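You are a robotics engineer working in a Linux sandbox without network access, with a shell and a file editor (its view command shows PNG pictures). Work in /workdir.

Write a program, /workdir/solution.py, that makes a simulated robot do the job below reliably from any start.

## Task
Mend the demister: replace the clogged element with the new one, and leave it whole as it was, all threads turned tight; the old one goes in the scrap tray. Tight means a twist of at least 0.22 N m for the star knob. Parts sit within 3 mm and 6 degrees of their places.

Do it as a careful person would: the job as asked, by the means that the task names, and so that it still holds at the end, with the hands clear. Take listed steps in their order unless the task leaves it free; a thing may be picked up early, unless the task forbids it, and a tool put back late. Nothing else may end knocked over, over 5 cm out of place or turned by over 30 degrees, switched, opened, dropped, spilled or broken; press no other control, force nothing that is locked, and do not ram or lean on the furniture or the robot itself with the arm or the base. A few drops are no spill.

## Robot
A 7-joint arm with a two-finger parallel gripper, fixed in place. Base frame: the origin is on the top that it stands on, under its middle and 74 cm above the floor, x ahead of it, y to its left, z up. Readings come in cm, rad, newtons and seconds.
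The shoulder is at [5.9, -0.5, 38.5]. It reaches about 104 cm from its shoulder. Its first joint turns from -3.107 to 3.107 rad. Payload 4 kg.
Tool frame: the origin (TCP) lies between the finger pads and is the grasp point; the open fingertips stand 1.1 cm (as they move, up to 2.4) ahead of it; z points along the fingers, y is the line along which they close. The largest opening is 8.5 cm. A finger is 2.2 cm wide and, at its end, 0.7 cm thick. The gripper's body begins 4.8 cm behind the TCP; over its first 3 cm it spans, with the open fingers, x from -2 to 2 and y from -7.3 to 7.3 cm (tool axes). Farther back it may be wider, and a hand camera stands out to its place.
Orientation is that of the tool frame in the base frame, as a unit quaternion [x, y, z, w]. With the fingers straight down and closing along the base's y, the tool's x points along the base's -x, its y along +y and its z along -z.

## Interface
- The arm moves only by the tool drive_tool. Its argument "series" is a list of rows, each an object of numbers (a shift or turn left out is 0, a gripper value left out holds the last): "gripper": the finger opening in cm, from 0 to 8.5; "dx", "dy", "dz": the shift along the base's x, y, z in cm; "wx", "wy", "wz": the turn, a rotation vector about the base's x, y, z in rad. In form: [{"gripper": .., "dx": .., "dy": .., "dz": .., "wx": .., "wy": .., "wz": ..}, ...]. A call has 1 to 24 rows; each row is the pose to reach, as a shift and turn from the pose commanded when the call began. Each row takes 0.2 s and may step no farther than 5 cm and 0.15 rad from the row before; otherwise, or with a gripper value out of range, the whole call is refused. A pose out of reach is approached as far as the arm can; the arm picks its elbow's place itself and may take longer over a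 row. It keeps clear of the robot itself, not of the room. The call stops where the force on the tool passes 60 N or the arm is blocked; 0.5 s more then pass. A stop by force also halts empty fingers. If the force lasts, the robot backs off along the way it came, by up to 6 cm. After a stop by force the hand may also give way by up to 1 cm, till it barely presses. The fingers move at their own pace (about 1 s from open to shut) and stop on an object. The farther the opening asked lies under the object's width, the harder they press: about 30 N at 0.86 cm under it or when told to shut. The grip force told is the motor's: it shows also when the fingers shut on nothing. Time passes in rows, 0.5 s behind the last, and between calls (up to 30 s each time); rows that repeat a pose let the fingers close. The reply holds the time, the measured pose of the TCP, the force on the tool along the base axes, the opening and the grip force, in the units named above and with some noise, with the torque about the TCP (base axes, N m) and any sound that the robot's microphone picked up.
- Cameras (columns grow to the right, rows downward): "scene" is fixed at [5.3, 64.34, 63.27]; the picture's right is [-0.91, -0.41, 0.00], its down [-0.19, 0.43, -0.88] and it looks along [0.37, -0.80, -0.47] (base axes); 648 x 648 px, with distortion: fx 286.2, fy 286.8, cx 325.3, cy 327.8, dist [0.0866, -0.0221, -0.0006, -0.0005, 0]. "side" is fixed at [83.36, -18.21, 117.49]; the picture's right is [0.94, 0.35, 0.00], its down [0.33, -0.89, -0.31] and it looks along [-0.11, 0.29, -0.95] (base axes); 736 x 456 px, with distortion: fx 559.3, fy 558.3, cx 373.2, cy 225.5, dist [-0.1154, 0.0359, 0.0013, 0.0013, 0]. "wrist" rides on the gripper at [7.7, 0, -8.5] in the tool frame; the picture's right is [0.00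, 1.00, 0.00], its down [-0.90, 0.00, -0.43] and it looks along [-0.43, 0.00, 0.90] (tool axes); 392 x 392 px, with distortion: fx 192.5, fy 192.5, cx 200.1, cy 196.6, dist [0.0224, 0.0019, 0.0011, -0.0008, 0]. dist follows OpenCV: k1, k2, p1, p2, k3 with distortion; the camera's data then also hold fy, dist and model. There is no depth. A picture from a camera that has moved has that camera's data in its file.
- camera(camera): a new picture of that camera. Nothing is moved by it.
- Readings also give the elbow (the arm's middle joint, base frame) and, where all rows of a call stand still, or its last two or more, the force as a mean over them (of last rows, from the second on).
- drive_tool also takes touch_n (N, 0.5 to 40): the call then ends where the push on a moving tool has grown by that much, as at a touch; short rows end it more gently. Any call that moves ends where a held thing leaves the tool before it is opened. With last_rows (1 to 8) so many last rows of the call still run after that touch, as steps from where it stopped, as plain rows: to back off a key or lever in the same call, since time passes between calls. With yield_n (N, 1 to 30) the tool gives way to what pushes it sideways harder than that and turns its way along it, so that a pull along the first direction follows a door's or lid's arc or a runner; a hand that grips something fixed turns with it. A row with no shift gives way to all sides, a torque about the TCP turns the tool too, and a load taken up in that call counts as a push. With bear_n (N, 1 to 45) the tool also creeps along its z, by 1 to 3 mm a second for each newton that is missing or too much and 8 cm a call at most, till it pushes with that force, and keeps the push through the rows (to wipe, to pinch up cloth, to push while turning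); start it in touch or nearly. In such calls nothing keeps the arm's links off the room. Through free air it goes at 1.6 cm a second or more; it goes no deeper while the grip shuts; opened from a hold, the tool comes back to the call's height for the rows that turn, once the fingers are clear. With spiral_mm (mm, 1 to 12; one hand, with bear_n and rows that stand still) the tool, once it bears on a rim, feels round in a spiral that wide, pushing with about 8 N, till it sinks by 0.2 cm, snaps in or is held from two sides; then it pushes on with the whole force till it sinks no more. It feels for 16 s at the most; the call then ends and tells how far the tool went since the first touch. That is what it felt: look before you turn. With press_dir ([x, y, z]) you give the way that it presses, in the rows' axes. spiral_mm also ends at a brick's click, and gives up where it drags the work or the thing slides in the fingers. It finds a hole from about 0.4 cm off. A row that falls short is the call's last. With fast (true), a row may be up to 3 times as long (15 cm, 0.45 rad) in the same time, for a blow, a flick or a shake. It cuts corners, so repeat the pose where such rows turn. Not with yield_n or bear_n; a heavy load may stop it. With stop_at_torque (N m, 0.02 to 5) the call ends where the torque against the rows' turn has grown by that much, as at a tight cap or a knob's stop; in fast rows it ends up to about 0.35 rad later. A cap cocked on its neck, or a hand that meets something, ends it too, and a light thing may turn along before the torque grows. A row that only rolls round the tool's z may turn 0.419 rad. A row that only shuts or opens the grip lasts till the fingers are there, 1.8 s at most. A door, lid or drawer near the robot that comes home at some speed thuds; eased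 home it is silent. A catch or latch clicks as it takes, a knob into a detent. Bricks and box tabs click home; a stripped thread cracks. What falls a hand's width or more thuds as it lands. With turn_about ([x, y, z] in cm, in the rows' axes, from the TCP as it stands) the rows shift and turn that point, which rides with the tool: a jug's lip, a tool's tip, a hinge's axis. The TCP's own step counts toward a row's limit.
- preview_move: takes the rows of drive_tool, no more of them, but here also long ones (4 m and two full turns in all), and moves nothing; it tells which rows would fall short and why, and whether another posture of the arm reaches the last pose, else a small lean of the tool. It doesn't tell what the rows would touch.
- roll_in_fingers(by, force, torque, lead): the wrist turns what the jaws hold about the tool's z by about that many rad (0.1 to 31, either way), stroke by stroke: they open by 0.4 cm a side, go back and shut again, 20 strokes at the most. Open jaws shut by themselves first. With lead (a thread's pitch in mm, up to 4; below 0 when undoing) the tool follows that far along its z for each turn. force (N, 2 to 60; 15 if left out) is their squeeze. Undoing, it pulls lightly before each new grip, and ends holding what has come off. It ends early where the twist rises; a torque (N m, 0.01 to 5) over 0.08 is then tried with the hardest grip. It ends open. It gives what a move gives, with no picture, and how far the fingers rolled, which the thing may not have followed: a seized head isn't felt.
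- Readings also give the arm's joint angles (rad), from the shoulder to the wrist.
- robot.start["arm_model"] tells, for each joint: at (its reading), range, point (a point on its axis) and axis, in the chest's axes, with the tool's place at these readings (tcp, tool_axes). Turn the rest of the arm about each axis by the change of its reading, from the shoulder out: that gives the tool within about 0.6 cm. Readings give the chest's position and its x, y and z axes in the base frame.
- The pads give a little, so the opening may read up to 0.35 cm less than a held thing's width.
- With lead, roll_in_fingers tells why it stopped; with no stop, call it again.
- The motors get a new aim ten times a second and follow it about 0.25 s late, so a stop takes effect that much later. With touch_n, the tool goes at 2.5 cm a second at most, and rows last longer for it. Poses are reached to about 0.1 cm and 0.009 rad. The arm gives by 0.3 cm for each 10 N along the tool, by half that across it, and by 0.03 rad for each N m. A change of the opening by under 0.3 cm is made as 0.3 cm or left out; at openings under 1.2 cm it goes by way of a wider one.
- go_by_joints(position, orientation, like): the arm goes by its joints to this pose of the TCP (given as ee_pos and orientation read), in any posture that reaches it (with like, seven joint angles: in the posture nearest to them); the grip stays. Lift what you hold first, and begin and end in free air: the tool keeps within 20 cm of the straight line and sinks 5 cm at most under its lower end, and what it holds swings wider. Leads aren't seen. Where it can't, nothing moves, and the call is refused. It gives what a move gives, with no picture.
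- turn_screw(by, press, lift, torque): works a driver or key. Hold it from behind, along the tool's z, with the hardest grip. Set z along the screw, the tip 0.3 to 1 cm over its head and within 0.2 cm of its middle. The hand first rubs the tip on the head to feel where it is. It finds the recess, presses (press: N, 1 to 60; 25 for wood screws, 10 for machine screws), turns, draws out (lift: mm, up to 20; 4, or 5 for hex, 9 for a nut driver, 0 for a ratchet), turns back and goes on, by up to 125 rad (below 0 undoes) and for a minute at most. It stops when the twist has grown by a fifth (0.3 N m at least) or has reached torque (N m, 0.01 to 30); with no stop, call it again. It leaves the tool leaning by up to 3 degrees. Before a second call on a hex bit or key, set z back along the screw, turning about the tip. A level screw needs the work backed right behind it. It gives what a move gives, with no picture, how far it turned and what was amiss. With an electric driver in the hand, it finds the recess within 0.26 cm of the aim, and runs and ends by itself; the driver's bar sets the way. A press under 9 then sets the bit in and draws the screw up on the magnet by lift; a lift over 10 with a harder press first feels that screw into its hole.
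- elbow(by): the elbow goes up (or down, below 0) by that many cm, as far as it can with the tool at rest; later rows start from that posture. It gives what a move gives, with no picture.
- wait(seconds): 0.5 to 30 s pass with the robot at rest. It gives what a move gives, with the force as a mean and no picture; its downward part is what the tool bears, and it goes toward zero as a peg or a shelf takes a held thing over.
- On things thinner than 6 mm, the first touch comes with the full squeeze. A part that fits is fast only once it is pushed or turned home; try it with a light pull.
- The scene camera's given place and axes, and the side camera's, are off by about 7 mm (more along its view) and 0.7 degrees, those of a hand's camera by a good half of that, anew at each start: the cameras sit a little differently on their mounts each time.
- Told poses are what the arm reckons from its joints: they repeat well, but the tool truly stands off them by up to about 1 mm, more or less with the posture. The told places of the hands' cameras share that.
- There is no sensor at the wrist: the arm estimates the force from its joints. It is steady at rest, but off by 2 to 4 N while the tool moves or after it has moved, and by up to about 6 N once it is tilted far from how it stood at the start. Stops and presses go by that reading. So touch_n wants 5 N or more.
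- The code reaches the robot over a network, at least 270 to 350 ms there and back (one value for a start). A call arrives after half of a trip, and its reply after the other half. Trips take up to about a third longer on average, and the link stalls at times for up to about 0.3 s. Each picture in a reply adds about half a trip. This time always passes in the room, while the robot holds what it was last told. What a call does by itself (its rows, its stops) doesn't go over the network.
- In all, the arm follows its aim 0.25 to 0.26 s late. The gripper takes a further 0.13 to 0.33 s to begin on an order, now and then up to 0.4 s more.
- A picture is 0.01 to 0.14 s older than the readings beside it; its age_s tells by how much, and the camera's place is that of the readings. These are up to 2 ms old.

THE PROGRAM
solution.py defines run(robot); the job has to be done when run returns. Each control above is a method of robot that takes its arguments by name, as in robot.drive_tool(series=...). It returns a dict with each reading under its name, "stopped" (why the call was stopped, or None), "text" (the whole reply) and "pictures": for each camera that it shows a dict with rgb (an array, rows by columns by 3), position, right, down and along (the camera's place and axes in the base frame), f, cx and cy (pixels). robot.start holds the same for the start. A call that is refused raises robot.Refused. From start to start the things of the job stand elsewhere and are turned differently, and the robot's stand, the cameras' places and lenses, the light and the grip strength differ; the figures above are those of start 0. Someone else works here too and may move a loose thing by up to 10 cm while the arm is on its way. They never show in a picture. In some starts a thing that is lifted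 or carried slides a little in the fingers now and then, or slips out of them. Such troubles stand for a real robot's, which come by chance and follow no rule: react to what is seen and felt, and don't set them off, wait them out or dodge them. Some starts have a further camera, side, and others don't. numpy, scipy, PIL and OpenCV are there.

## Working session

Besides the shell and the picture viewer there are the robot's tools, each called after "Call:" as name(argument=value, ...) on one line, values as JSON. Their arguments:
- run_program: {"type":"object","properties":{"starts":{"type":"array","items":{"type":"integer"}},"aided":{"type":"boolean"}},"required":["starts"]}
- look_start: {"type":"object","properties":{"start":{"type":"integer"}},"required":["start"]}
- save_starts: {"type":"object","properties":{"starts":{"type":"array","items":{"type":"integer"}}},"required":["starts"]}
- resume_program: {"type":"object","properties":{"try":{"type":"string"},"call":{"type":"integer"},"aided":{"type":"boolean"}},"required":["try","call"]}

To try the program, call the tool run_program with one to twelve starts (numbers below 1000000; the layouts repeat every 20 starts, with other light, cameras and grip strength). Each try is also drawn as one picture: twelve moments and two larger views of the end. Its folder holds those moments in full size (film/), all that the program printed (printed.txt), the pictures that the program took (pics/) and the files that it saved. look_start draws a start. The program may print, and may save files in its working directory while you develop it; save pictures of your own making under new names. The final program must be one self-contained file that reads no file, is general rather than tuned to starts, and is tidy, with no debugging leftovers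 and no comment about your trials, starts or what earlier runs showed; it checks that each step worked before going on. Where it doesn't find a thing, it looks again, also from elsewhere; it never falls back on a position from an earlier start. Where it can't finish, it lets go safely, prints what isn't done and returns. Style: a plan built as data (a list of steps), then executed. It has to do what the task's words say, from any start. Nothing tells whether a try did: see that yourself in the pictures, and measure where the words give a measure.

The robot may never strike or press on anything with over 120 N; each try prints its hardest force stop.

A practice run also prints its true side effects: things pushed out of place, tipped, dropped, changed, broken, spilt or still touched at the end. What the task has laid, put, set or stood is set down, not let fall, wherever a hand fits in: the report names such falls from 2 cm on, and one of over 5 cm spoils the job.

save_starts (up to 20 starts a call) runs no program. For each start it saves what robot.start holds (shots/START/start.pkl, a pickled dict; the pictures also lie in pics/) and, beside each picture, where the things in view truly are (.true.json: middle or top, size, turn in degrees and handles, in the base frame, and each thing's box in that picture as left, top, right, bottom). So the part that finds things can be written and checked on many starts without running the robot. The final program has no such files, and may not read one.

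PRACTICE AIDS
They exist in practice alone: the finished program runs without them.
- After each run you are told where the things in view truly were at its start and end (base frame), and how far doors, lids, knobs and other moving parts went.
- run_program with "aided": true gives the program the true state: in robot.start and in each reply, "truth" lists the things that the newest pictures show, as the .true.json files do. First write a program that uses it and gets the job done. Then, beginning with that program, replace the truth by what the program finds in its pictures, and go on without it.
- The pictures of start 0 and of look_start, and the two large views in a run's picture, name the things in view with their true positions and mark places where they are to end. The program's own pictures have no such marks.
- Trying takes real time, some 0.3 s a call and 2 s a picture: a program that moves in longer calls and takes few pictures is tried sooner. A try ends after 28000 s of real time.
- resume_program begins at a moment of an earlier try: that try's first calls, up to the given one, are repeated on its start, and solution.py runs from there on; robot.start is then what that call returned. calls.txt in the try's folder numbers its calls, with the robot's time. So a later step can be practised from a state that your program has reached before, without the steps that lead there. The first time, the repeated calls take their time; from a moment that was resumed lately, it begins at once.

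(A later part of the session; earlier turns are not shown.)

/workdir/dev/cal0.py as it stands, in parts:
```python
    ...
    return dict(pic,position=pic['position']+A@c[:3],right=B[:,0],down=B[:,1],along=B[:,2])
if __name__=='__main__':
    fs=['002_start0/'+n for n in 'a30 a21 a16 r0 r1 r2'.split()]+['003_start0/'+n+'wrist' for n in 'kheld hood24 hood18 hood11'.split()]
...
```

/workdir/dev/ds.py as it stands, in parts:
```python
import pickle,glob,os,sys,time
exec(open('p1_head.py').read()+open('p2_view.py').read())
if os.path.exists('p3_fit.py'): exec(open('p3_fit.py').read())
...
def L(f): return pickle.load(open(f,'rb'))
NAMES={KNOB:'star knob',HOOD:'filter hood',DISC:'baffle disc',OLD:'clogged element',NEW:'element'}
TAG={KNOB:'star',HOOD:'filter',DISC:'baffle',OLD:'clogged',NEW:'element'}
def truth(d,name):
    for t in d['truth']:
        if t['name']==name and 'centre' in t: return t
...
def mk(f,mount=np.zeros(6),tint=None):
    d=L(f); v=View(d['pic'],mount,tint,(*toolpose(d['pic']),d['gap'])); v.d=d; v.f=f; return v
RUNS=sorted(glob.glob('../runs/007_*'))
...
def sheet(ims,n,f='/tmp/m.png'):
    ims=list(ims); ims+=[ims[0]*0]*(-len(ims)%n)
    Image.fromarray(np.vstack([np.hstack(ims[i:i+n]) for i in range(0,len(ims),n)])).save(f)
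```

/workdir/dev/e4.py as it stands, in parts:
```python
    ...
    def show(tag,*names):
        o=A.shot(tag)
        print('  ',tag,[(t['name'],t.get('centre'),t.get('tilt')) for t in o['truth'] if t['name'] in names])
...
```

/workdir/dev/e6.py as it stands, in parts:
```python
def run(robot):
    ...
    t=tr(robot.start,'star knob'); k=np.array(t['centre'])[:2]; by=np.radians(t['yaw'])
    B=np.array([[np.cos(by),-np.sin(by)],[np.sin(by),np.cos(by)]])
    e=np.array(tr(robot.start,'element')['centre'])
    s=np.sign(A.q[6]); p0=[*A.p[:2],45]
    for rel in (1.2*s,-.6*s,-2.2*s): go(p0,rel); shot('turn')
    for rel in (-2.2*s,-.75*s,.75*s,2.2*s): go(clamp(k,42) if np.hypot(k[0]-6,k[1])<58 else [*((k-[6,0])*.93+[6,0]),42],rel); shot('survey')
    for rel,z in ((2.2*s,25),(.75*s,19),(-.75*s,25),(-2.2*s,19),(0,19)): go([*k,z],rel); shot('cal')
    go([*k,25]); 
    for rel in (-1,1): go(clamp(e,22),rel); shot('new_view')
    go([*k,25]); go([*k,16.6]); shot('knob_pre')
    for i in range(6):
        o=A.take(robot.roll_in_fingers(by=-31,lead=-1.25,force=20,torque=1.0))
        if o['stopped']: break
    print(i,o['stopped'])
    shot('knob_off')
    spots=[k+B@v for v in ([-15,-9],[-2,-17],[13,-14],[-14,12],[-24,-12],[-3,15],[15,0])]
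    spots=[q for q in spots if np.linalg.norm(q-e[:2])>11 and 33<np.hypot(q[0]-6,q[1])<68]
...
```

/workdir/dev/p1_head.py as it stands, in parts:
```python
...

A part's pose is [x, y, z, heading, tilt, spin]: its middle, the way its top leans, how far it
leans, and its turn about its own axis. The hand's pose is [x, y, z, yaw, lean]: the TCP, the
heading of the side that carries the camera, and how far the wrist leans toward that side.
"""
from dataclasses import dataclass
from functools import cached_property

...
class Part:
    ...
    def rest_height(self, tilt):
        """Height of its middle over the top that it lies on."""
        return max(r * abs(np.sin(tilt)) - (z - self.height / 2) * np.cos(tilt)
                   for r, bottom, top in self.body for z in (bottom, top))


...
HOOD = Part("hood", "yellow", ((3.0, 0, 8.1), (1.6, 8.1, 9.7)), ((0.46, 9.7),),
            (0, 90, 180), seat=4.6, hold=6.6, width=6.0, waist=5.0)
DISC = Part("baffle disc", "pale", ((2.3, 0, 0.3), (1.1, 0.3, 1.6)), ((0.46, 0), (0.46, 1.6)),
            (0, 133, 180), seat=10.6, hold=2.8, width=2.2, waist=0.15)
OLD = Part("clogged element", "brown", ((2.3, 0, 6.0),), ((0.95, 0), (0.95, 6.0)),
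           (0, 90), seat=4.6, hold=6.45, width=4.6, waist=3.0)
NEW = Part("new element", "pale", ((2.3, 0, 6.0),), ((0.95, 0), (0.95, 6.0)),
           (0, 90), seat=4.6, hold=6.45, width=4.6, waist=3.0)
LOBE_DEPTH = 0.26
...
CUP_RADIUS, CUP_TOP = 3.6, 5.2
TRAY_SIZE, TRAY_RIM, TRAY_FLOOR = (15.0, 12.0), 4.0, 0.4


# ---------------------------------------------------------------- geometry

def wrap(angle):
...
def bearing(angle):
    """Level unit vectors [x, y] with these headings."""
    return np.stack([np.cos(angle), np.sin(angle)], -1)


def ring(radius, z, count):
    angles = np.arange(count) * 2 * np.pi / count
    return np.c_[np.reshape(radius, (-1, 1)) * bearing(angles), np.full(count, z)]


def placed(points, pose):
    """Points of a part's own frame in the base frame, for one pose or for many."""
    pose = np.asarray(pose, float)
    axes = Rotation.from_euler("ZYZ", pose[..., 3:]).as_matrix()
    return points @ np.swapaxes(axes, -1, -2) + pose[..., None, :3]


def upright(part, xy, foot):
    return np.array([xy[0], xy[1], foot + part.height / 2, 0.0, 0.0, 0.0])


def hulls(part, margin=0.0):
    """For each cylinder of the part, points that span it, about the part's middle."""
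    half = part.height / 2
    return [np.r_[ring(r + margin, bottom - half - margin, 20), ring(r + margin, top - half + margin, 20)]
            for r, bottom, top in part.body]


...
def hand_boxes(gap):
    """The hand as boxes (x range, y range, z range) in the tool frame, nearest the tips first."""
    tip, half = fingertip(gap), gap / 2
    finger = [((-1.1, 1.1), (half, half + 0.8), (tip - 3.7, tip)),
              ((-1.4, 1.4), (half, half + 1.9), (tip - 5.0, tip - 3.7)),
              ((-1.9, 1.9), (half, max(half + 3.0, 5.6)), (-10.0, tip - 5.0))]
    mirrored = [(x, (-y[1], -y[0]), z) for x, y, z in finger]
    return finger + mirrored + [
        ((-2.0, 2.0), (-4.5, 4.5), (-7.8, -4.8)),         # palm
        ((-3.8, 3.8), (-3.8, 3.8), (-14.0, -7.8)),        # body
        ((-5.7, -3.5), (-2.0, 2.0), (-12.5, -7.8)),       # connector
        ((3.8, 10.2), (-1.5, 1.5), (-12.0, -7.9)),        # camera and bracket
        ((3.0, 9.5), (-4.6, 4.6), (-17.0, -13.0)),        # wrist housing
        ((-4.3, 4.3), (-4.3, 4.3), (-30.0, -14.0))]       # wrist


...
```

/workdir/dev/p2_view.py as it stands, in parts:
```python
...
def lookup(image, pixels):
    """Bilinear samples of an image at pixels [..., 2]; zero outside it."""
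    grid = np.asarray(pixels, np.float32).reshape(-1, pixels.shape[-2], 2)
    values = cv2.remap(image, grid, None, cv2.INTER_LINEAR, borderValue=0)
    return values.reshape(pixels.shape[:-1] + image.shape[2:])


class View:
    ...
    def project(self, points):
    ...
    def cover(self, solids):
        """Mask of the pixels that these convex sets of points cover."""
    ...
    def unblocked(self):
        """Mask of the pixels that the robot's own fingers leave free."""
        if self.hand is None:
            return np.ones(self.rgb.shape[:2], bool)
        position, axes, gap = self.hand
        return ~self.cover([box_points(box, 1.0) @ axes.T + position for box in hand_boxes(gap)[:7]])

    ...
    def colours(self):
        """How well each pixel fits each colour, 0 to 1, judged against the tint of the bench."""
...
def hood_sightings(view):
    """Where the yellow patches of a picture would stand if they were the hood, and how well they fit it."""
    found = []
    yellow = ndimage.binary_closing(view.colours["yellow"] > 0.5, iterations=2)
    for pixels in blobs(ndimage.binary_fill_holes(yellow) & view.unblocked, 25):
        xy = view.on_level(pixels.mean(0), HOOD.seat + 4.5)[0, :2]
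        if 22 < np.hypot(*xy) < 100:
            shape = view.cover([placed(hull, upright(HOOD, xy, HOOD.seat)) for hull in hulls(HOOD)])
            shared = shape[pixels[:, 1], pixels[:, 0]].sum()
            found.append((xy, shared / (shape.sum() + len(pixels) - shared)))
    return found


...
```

View /tmp/m.png

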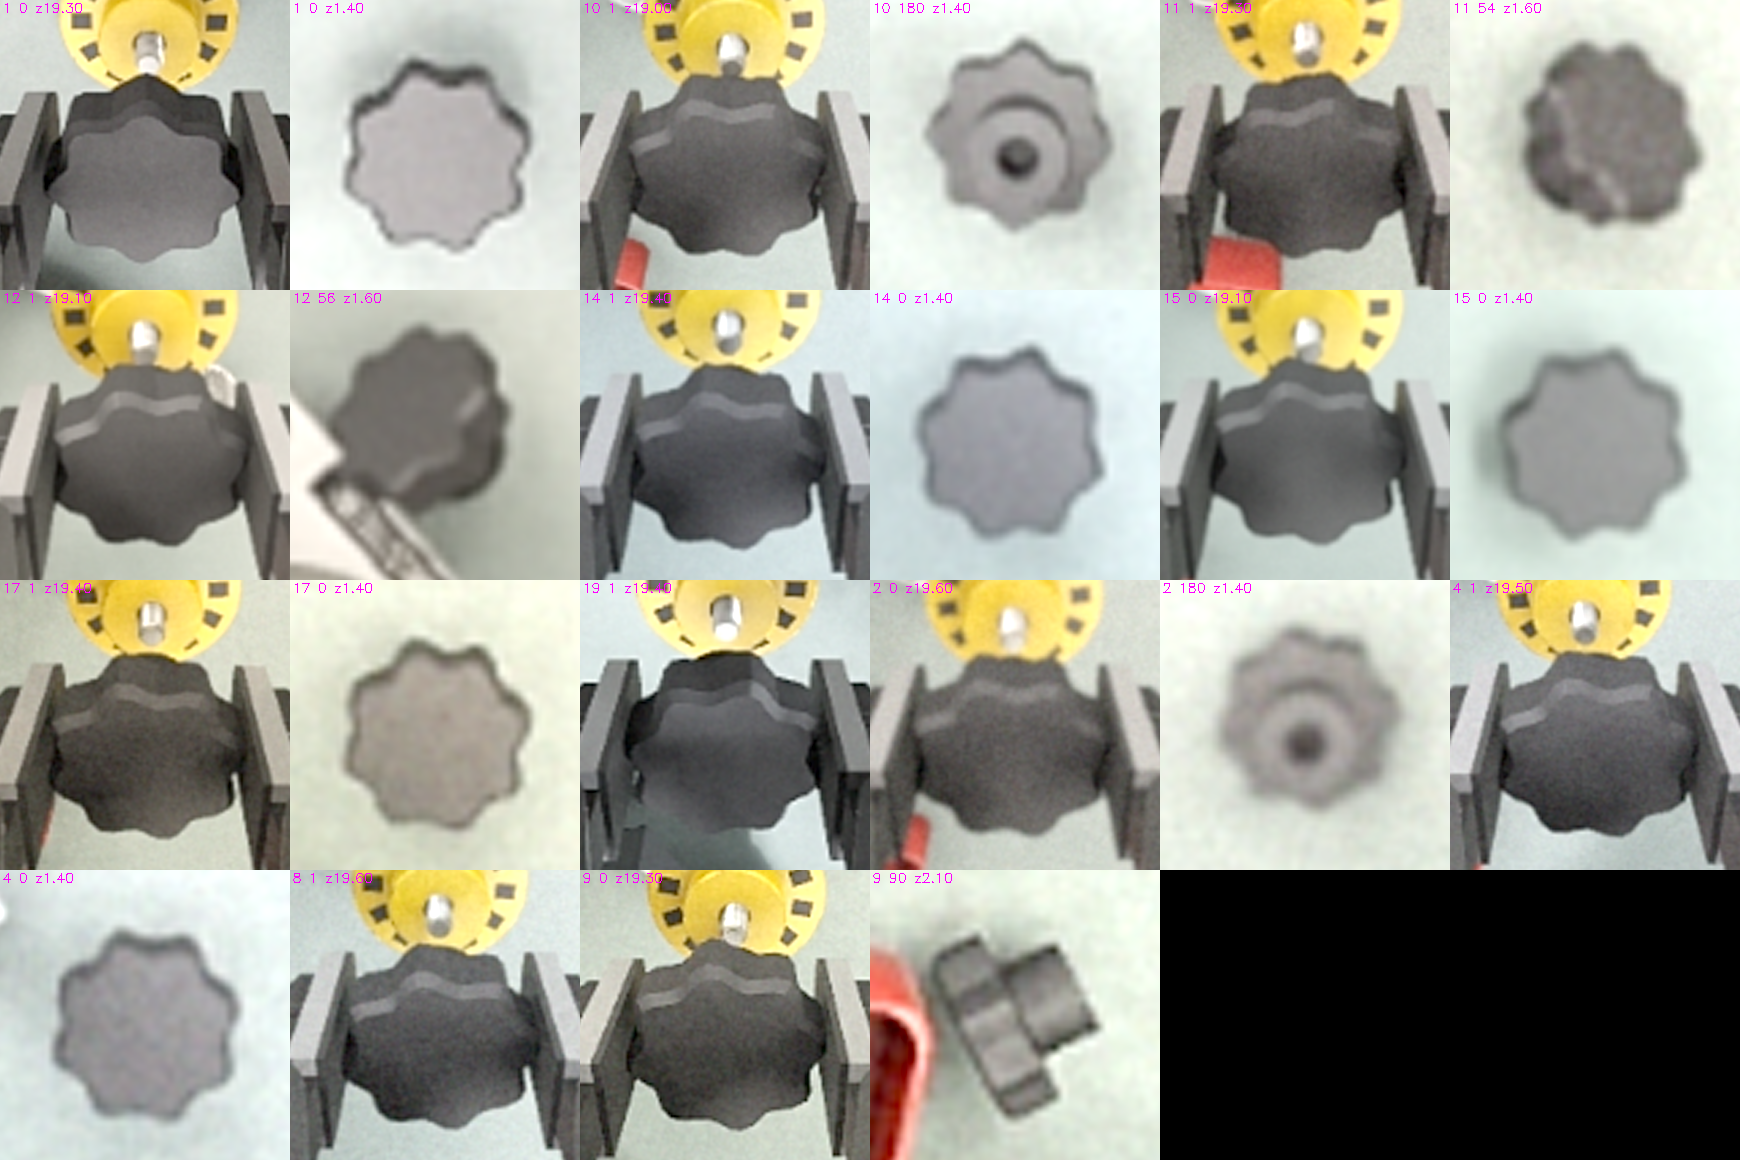

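```bash
cd /workdir/dev; python3 - <<'E'
s=open('p1_head.py').read()
s=s.replace('''A part's pose is [x, y, z, heading, tilt, spin]: its middle, the way its top leans, how far it
leans, and its turn about its own axis. The hand's pose is [x, y, z, yaw, lean]: the TCP, the
heading of the side that carries the camera, and how far the wrist leans toward that side.''',
'''A part's pose is the place of its middle followed by a rotation vector. The hand's pose is
[x, y, z, yaw, lean]: the TCP, the heading of the side that carries the camera, and how far the
wrist leans toward that side.''')
s=s.replace('from functools import cached_property','from functools import cached_property, lru_cache')
a=s.index('def placed('); b=s.index('def hulls(')
s=s[:a]+'''def axes_of(pose):
    return Rotation.from_rotvec(np.array(pose[..., 3:])).as_matrix()


def placed(points, pose):
    """Points of a part's own frame in the base frame, for one pose or for many."""
    return points @ np.swapaxes(axes_of(pose), -1, -2) + pose[..., None, :3]


def resting(part, xy, floor=0.0, tilt=0.0, heading=0.0):
    """The pose of a part that rests at the height floor, its top leaning by tilt toward heading."""
    turn = Rotation.from_euler("ZY", [heading, tilt]).as_rotvec()
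    return np.r_[xy[:2], floor + part.rest_height(tilt), turn]


def tilt_of(pose):
    return np.arccos(np.clip(axes_of(pose)[2, 2], -1, 1))


'''+s[b:]
s=s.replace('''    finger = [((-1.1, 1.1), (half, half + 0.8), (tip - 3.7, tip)),
              ((-1.4, 1.4), (half, half + 1.9), (tip - 5.0, tip - 3.7)),''','''    finger = [((-1.1, 1.1), (half, half + 0.8), (tip - 1.8, tip)),
              ((-1.1, 1.1), (half, half + 1.4), (tip - 3.7, tip - 1.8)),
              ((-1.4, 1.4), (half, half + 2.2), (tip - 5.0, tip - 3.7)),''')
open('p1_head.py','w').write(s)
s=open('p2_view.py').read()
s=s.replace('upright(HOOD, xy, HOOD.seat)','resting(HOOD, xy, HOOD.seat)').replace('hand_boxes(gap)[:7]','hand_boxes(gap)[:9]')
open('p2_view.py','w').write(s)
E
cat > p3_fit.py <<'E'


# ---------------------------------------------------------------- where a part lies

def lobed(part, radius, count):
    """Radii round a cylinder of the part: the wide ones of a lobed part are scalloped."""
    depth = LOBE_DEPTH if part.lobes and radius > part.radius / 1.5 else 0.0
    return radius - depth * abs(np.sin(np.arange(count) * np.pi * part.lobes / count))


@lru_cache(None)
def rims(part):
    """The part's circular edges as short segments (starts, ends), about its middle."""
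    circles = [(r, z) for r, bottom, top in part.body for z in (bottom, top)] + list(part.bores)
    counts = [16 if r < 1.2 else 48 if part.lobes else 32 for r, _ in circles]
    starts = [ring(lobed(part, r, n), z - part.height / 2, n) for (r, z), n in zip(circles, counts)]
    return np.concatenate(starts), np.concatenate([np.roll(points, 1, 0) for points in starts])


def flanks(part, eyes):
    """The part's straight outlines as seen from these eyes, as segments (starts, ends)."""
    toward, distance = np.arctan2(eyes[:, 1:2], eyes[:, :1]), np.hypot(eyes[:, :1], eyes[:, 1:2])
    starts, ends = [], []
    for r, bottom, top in part.body:
        if top - bottom > 1.2:
            sides = r * bearing(toward + np.arccos(r / np.maximum(distance, r)) * [-1, 1])
            levels = np.linspace(bottom, top, int(top - bottom) + 2) - part.height / 2
            points = [np.concatenate([sides, np.full((len(eyes), 2, 1), z)], 2) for z in levels]
            starts, ends = starts + points[:-1], ends + points[1:]
    return np.concatenate(starts, 1), np.concatenate(ends, 1)


@lru_cache(None)
def skin(part, margin):
    """Points that lie this far outside the part's sides and ends; inside if below 0."""
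    points = []
    for r, bottom, top in part.body:
        grow = max(margin, (bottom - top) / 2)
        levels = np.linspace(bottom - grow, top + grow, int((top - bottom) / 2) + 2) - part.height / 2
        radius = lobed(part, r, 16).mean() + margin
        points += [ring(radius, z, 16) for z in levels] + [ring(radius * 0.6, levels[0], 5)]
    return np.concatenate(points)


def pierced(part, points, eyes, nearest):
    """Whether the lines from points to eyes run through the part, from that share of the way on."""
    rays = eyes[:, None] - points
    x, y, dx, dy = points[..., 0], points[..., 1], rays[..., 0], rays[..., 1]
    closest = -(x * dx + y * dy) / (dx * dx + dy * dy + 1e-9)
    hit = np.zeros(closest.shape, bool)
    for r, bottom, top in part.body:
        low, high = ((z - part.height / 2 - points[..., 2]) / (rays[..., 2] + 1e-9)
                     for z in (bottom + 0.02, top - 0.02))
        first, last = np.maximum(np.minimum(low, high), nearest), np.maximum(low, high)
        share = np.minimum(np.maximum(closest, first), last)
        hit |= (first < last) & (np.hypot(x + share * dx, y + share * dy) < lobed(part, r, 16).mean() - 0.03)
    return hit


def likeness(part, poses, view, free):
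    """For each pose: how well the picture's edges and its colours bear it out, and the share in view."""
    axes = axes_of(poses)
    eyes = np.einsum("ni,nij->nj", view.eye - poses[:, :3], axes)

    def pixels(points):
        return view.project(points @ axes.transpose(0, 2, 1) + poses[:, None, :3])

    def mean(values, weights):
        return (values * weights).sum(1) / (weights.sum(1) + 1e-3)

    starts, ends = (np.concatenate([np.broadcast_to(rim, (len(poses),) + rim.shape), flank], 1)
                    for rim, flank in zip(rims(part), flanks(part, eyes)))
    first, second = pixels(starts), pixels(ends)
    dx, dy = np.moveaxis(second - first, 2, 0)
    length = np.hypot(dx, dy) + 1e-6
    xx, xy, yy = np.moveaxis(lookup(view.slopes, first), 2, 0)
    across = np.maximum(xx * dy * dy - 2 * xy * dx * dy + yy * dx * dx, 0) / length ** 2
    sharpness = across ** 0.25 - np.maximum(xx + yy - across, 0) ** 0.25 / 2
    edges = mean(sharpness, length * lookup(free, first) * ~pierced(part, starts, eyes, 0.0))

    colour = view.colours[part.colour]
    inner, outer = pixels(skin(part, -0.25)), pixels(skin(part, 0.5))
    shown = lookup(free, inner)
    beside = lookup(free, outer) * ~pierced(part, skin(part, 0.5), eyes, -9.0)
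    return edges, mean(lookup(colour, inner), shown) - mean(lookup(colour, outer), beside), shown.mean(1)
E
cat > t6.py <<'E'
from ds import *
C=L('cal.pkl')
def draw(v,part,pose,n=290,R=None,col=(0,255,0),im=None):
    R=R or max(3.2,part.height*.75)
    c=pose[:3]; px=v.project(np.array([c]))[0]; s=v.focal[0]/((c-v.eye)@v.axes[:,2])*R
    M=np.array([[n/2/s,0,n/2-px[0]*n/2/s],[0,n/2/s,n/2-px[1]*n/2/s]])
    a=cv2.warpAffine(v.rgb,M,(n,n),flags=cv2.INTER_CUBIC)
    a=np.ascontiguousarray(np.clip((np.clip(a,0,255)/np.percentile(a,98))**.7*255,0,255).astype(np.uint8))
    eyes=((v.eye-pose[:3])@axes_of(pose))[None]
    P=np.concatenate([rims(part)[0][None],flanks(part,eyes)[0]],1)
    vis=~pierced(part,P,eyes,0.)[0]
    for q in v.project(placed(P[0][vis],pose)):
        q=M@[*q,1]; cv2.circle(a,(int(q[0]*8),int(q[1]*8)),8,col,-1,cv2.LINE_AA,3)
    return a
if __name__=='__main__':
  ims=[]
  for run in RUNS[int(sys.argv[1]):][:2]:
    k,tint,mount,ax=C[run]
    for part in (HOOD,DISC,OLD):
        for tag in ('above','held','stud22','down'):
            f=sorted(glob.glob(run+f'/d*_{TAG[part]}_{tag}.pkl'))[0]
            v=mk(f,mount,tint); t=truth(v.d,NAMES[part])
            pose=np.r_[t['centre'],0,0,0]
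            r=likeness(part,pose[None],v,v.unblocked.astype(np.float32))
            im=draw(v,part,pose); cv2.putText(im,'%.2f %.2f %.2f'%tuple(x[0] for x in r),(2,12),0,.45,(255,0,255)); ims.append(im)
  sheet(ims,6)
E
python3 t6.py 0
```

```text
(no output)
```

View /tmp/m.png

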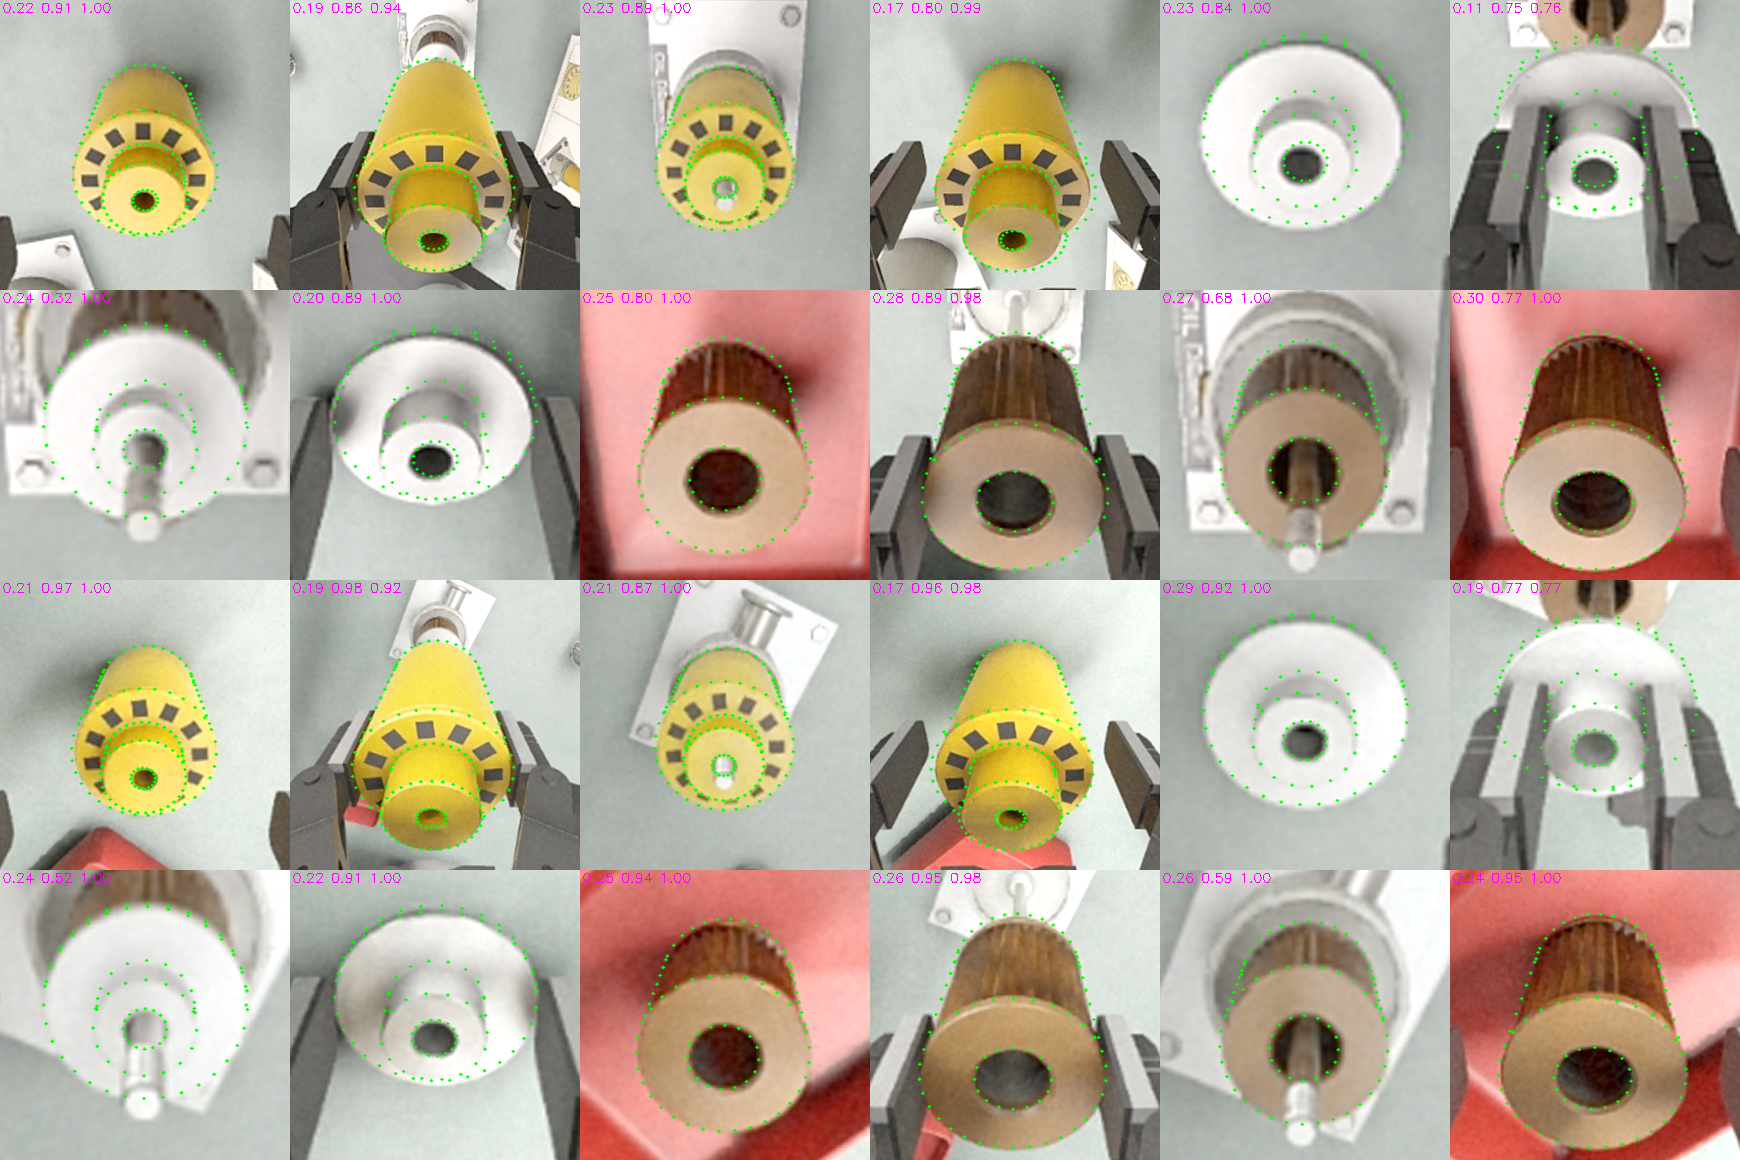

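```bash
cd /workdir/dev; cat >> p3_fit.py <<'E'


class Evidence:
    """Views of one part, each with the mask of the pixels in which that part could show."""

    def __init__(self, part, views, hidden=()):
        self.part, self.views = part, views
        self.masks = [(view.unblocked & ~view.cover(hidden)).astype(np.float32) for view in views]

    def score(self, poses):
        """About 1 where the pictures show the part in that pose, under a half where they don't."""
        edges, colours, shown = np.moveaxis(
            [likeness(self.part, poses, view, mask) for view, mask in zip(self.views, self.masks)], 1, 0)
        return ((2.5 * edges + 0.5 * colours) * shown).sum(0) / np.maximum(shown.sum(0), 0.6)

    def refine(self, pose, shift, turn=(0, 0, 0), rounds=14):
        """The best pose nearby and its score. shift and turn give the spread along and about x, y, z."""
        random = np.random.default_rng(0)
        spread = np.r_[shift, turn, 0.25 if self.part.lobes else 0.0]
        middle, scatter = np.zeros(7), np.eye(7)

        def nudged(steps):
            steps = steps * spread
            turns = Rotation.from_rotvec(steps[:, 3:6]) * Rotation.from_rotvec(np.array(pose[3:])) \
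                * Rotation.from_rotvec(steps[:, 6:] * [0, 0, 1])
            return np.c_[pose[:3] + steps[:, :3], turns.as_rotvec()]

        for _ in range(rounds):
            steps = random.multivariate_normal(middle, scatter, 70)
            merit = self.score(nudged(steps)) - 0.002 * (steps[:, :6] ** 2 * (spread[:6] > 0)).sum(1)
            best = steps[np.argsort(-merit)[:10]]
            scatter = 0.25 * scatter + 0.75 * (best - middle).T @ (best - middle) / len(best)
            middle = best.mean(0)
        found = nudged(middle[None])
        return found[0], self.score(found)[0]

    def spots(self, allowed, count):
        """The likeliest places, by colour alone, among the cells of the bench map that are allowed."""
        part = self.part
        points = np.dstack([CELLS, np.full(CELLS.shape[:2], min(part.height / 2, part.radius))])
        pixels = [view.project(points) for view in self.views]
        shown = sum(lookup(mask, at) for mask, at in zip(self.masks, pixels))
        colour = sum(lookup(view.colours[part.colour] * mask, at)
                     for view, mask, at in zip(self.views, self.masks, pixels)) / np.maximum(shown, 0.5)
        merit = allowed * (ndimage.gaussian_filter(colour, part.radius / 2)
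                           - 0.8 * ndimage.gaussian_filter(colour, part.radius * 1.8))
        peaks = (merit == ndimage.maximum_filter(merit, 5)) & (merit > 0.08)
        return CELLS[peaks][np.argsort(-merit[peaks])[:count]]

    def search(self, spots):
        """The best pose of the part at rest near any of these spots, and its score."""
        part, tries = self.part, []
        for xy in spots:
            for tilt in np.radians(part.rests):
                headings = np.arange(0, 2 * np.pi, np.pi / 8) if abs(np.sin(tilt)) > 0.1 else [0.0]
                poses = np.array([resting(part, xy + step, 0.0, tilt, heading) for heading in headings
                                  for step in np.r_[[[0, 0]], ring(0.8, 0, 5)[:, :2]]])
                scores = self.score(poses)
                tries.append((poses[scores.argmax()], scores.max()))
        for keep, spread, rounds in ((8, (0.7, 0.7, 0), 6), (3, (0.2, 0.2, 0.3), 10)):
            tries = [self.refine(pose, spread, (0, 0, 0.2), rounds)
                     for pose, _ in sorted(tries, key=lambda entry: -entry[1])[:keep]]
        return max(tries, key=lambda entry: entry[1], default=(None, 0.0))
E
cat >> p1_head.py <<'E'
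E
python3 - <<'E'
s=open('p1_head.py').read()
s=s.replace('''TRAY_SIZE, TRAY_RIM, TRAY_FLOOR = (15.0, 12.0), 4.0, 0.4
''','''TRAY_SIZE, TRAY_RIM, TRAY_FLOOR = (15.0, 12.0), 4.0, 0.4

MAP_HALF = 110         # maps have a cell for each square cm, this far each way from the robot
CELLS = np.moveaxis(np.mgrid[-MAP_HALF:MAP_HALF + 1, -MAP_HALF:MAP_HALF + 1], 0, -1).astype(float)
''')
open('p1_head.py','w').write(s)
E
cat > t7.py <<'E'
from t6 import *
ims=[]
def pair(run,part,kind):
    g=lambda t: sorted(glob.glob(run+f'/d*_{t}.pkl'))
    if kind=='fallen': return g(TAG[part]+'_fallen')
    if part is NEW: return g('new_view')
    return g(TAG[part]+'_view')+g(TAG[part]+'_above')
kind=sys.argv[1]
for part in eval(sys.argv[2]):
  for run in RUNS:
    k,tint,mount,ax=C[run]
    fs=pair(run,part,kind)
    if not fs: continue
    vs=[mk(f,mount,tint) for f in fs]; t=truth(vs[-1].d,NAMES[part]) or truth(vs[0].d,NAMES[part])
    if t is None: continue
    t0=time.time(); E=Evidence(part,vs); c=np.array(t['centre'])
    ok=(np.linalg.norm(CELLS-k,axis=-1)>4)&(np.linalg.norm(CELLS-c[:2],axis=-1)<35)
    sp=E.spots(ok,6); pose,sc=E.search(sp); dt=time.time()-t0
    if pose is None: print(part.name,run[17:],'none',t['centre']); continue
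    p2,s2=E.search(E.spots(ok&(np.linalg.norm(CELLS-c[:2],axis=-1)>7),6))
    print(part.name[:6],run[17:],'err',np.round(pose[:3]-c,2),'z',c[2],'tilt %d/%d'%(np.degrees(tilt_of(pose)),t['tilt']),'sc %.2f false %.2f'%(sc,s2),'t %.1f'%dt)
    im=draw(vs[0],part,pose,200); cv2.putText(im,'%s %.2f'%(run[17:],sc),(2,12),0,.45,(255,0,255)); ims.append(im)
    if s2>.6: im=draw(vs[0],part,p2,200,col=(255,0,0)); cv2.putText(im,'%s %.2f'%(run[17:],s2),(2,12),0,.45,(255,0,255)); ims.append(im)
sheet(ims,9)
E
export OMP_NUM_THREADS=1; python3 t7.py fallen 'NEW,KNOB,HOOD,DISC'
```

```text
new el 1 err [-0.02 -0.12  0.07] z 3.0 tilt 0/0 sc 1.27 false 0.57 t 0.4
new el 10 err [0.05 0.   0.06] z 3.0 tilt 0/0 sc 1.22 false 0.85 t 0.4
new el 12 err [ 0.04 -0.01  0.11] z 3.0 tilt 0/0 sc 1.28 false 0.84 t 0.5
new el 15 err [0.05 0.01 0.16] z 3.0 tilt 0/0 sc 1.29 false 0.79 t 0.5
new el 17 err [-0.02 -0.02  0.08] z 2.3 tilt 90/90 sc 1.18 false 0.71 t 0.5
new el 19 err [0.03 0.07 0.03] z 2.3 tilt 90/90 sc 1.12 false 0.92 t 0.5
new el 4 err [ -1.8  -12.89  -1.41] z 3.0 tilt 90/0 sc 0.99 false 0.99 t 0.5
new el 8 err [-0.02 -0.02 -0.02] z 2.3 tilt 89/90 sc 1.19 false 0.91 t 0.5
new el 9 err [ 0.02 -0.08  0.  ] z 3.0 tilt 0/0 sc 1.28 false 0.96 t 0.5
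star k 1 err [ 0.02 -0.02  0.15] z 1.4 tilt 0/0 sc 0.85 false 0.70 t 1.0
star k 10 err [-0.03 -0.06 -1.22] z 1.4 tilt 0/180 sc 1.02 false 0.56 t 1.0
star k 11 err [  4.75 -24.45   0.04] z 1.6 tilt 55/54 sc 1.04 false 1.04 t 1.0
star k 12 err [ 4.46 35.11 -0.41] z 1.6 tilt 0/56 sc 1.14 false 1.14 t 1.0
star k 14 err [0.07 0.08 0.04] z 1.4 tilt 0/0 sc 0.94 false 0.80 t 1.0
star k 15 err [19.88  2.19  0.24] z 1.4 tilt 55/0 sc 0.87 false 0.87 t 1.0
star k 17 err [-0.1  -0.02  0.05] z 1.4 tilt 0/0 sc 0.95 false 0.48 t 0.9
star k 2 err [-0.02  0.03 -1.3 ] z 1.4 tilt 0/180 sc 0.97 false 0.69 t 1.0
star k 4 err [-0.01  0.02  0.15] z 1.4 tilt 0/0 sc 0.96 false 0.63 t 0.9
star k 9 err [ 0.08 -0.08  0.22] z 2.1 tilt 90/90 sc 0.93 false 0.63 t 0.9
hood 1 err [-0.13  0.06 -0.05] z 3.0 tilt 90/90 sc 1.19 false 0.00 t 0.4
hood 10 err [-0.05 -0.05 -0.07] z 3.0 tilt 89/90 sc 1.08 false 0.00 t 0.4
hood 11 err [-0.04 -0.05  0.17] z 3.0 tilt 89/90 sc 1.11 false 0.00 t 0.4
hood 12 err [ 0.   -0.05 -0.11] z 3.0 tilt 89/90 sc 1.13 false 0.00 t 0.4
hood 14 err [-0.04 -0.02 -0.01] z 3.0 tilt 89/90 sc 1.15 false 0.00 t 0.4
hood 15 err [ 0.01 -0.04  0.05] z 3.0 tilt 90/90 sc 1.13 false 0.00 t 0.4
hood 17 err [-0.05  0.1  -1.51] z 4.9 tilt 180/0 sc 1.06 false 0.00 t 0.4
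hood 19 err [-0.02  0.09  0.07] z 3.0 tilt 90/90 sc 1.25 false 0.00 t 0.4
hood 2 err [-0.05  0.06  0.11] z 2.9 tilt 90/90 sc 1.10 false 0.00 t 0.4
hood 4 err [-1.4   0.88  0.02] z 3.0 tilt 90/90 sc 0.98 false 0.00 t 0.4
hood 8 err [ 0.01 -0.05 -0.04] z 3.0 tilt 89/90 sc 1.13 false 0.00 t 0.4
baffle 1 err [-0.07 -0.11 -0.77] z 0.8 tilt 180/0 sc 1.37 false 0.81 t 0.5
baffle 10 err [-0.01 -0.   -0.86] z 0.8 tilt 180/0 sc 1.31 false 0.75 t 0.5
baffle 12 err [ 0.09 -0.03  0.01] z 0.8 tilt 179/180 sc 1.51 false 0.73 t 0.5
baffle 14 err [ 0.03  0.09 -0.72] z 0.8 tilt 180/0 sc 1.27 false 0.71 t 0.5
baffle 15 err [ 0.04  0.02 -0.6 ] z 0.8 tilt 180/0 sc 1.29 false 0.72 t 0.6
baffle 19 err [ 0.    0.07 -0.82] z 0.8 tilt 180/0 sc 1.49 false 0.86 t 0.5
baffle 2 err [ 0.08 -0.02 -0.93] z 1.2 tilt 180/11 sc 0.94 false 0.87 t 0.5
baffle 8 err [-0.04 -0.03 -0.85] z 0.8 tilt 179/0 sc 1.28 false 0.69 t 0.5
baffle 9 err [ 0.06 -0.14 -0.06] z 0.8 tilt 179/180 sc 1.41 false 0.66 t 0.5/workdir/dev/t6.py:8: RuntimeWarning: invalid value encountered in divide
  a=np.ascontiguousarray(np.clip((np.clip(a,0,255)/np.percentile(a,98))**.7*255,0,255).astype(np.uint8))
/workdir/dev/t6.py:8: RuntimeWarning: invalid value encountered in cast
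  a=np.ascontiguousarray(np.clip((np.clip(a,0,255)/np.percentile(a,98))**.7*255,0,255).astype(np.uint8))
```

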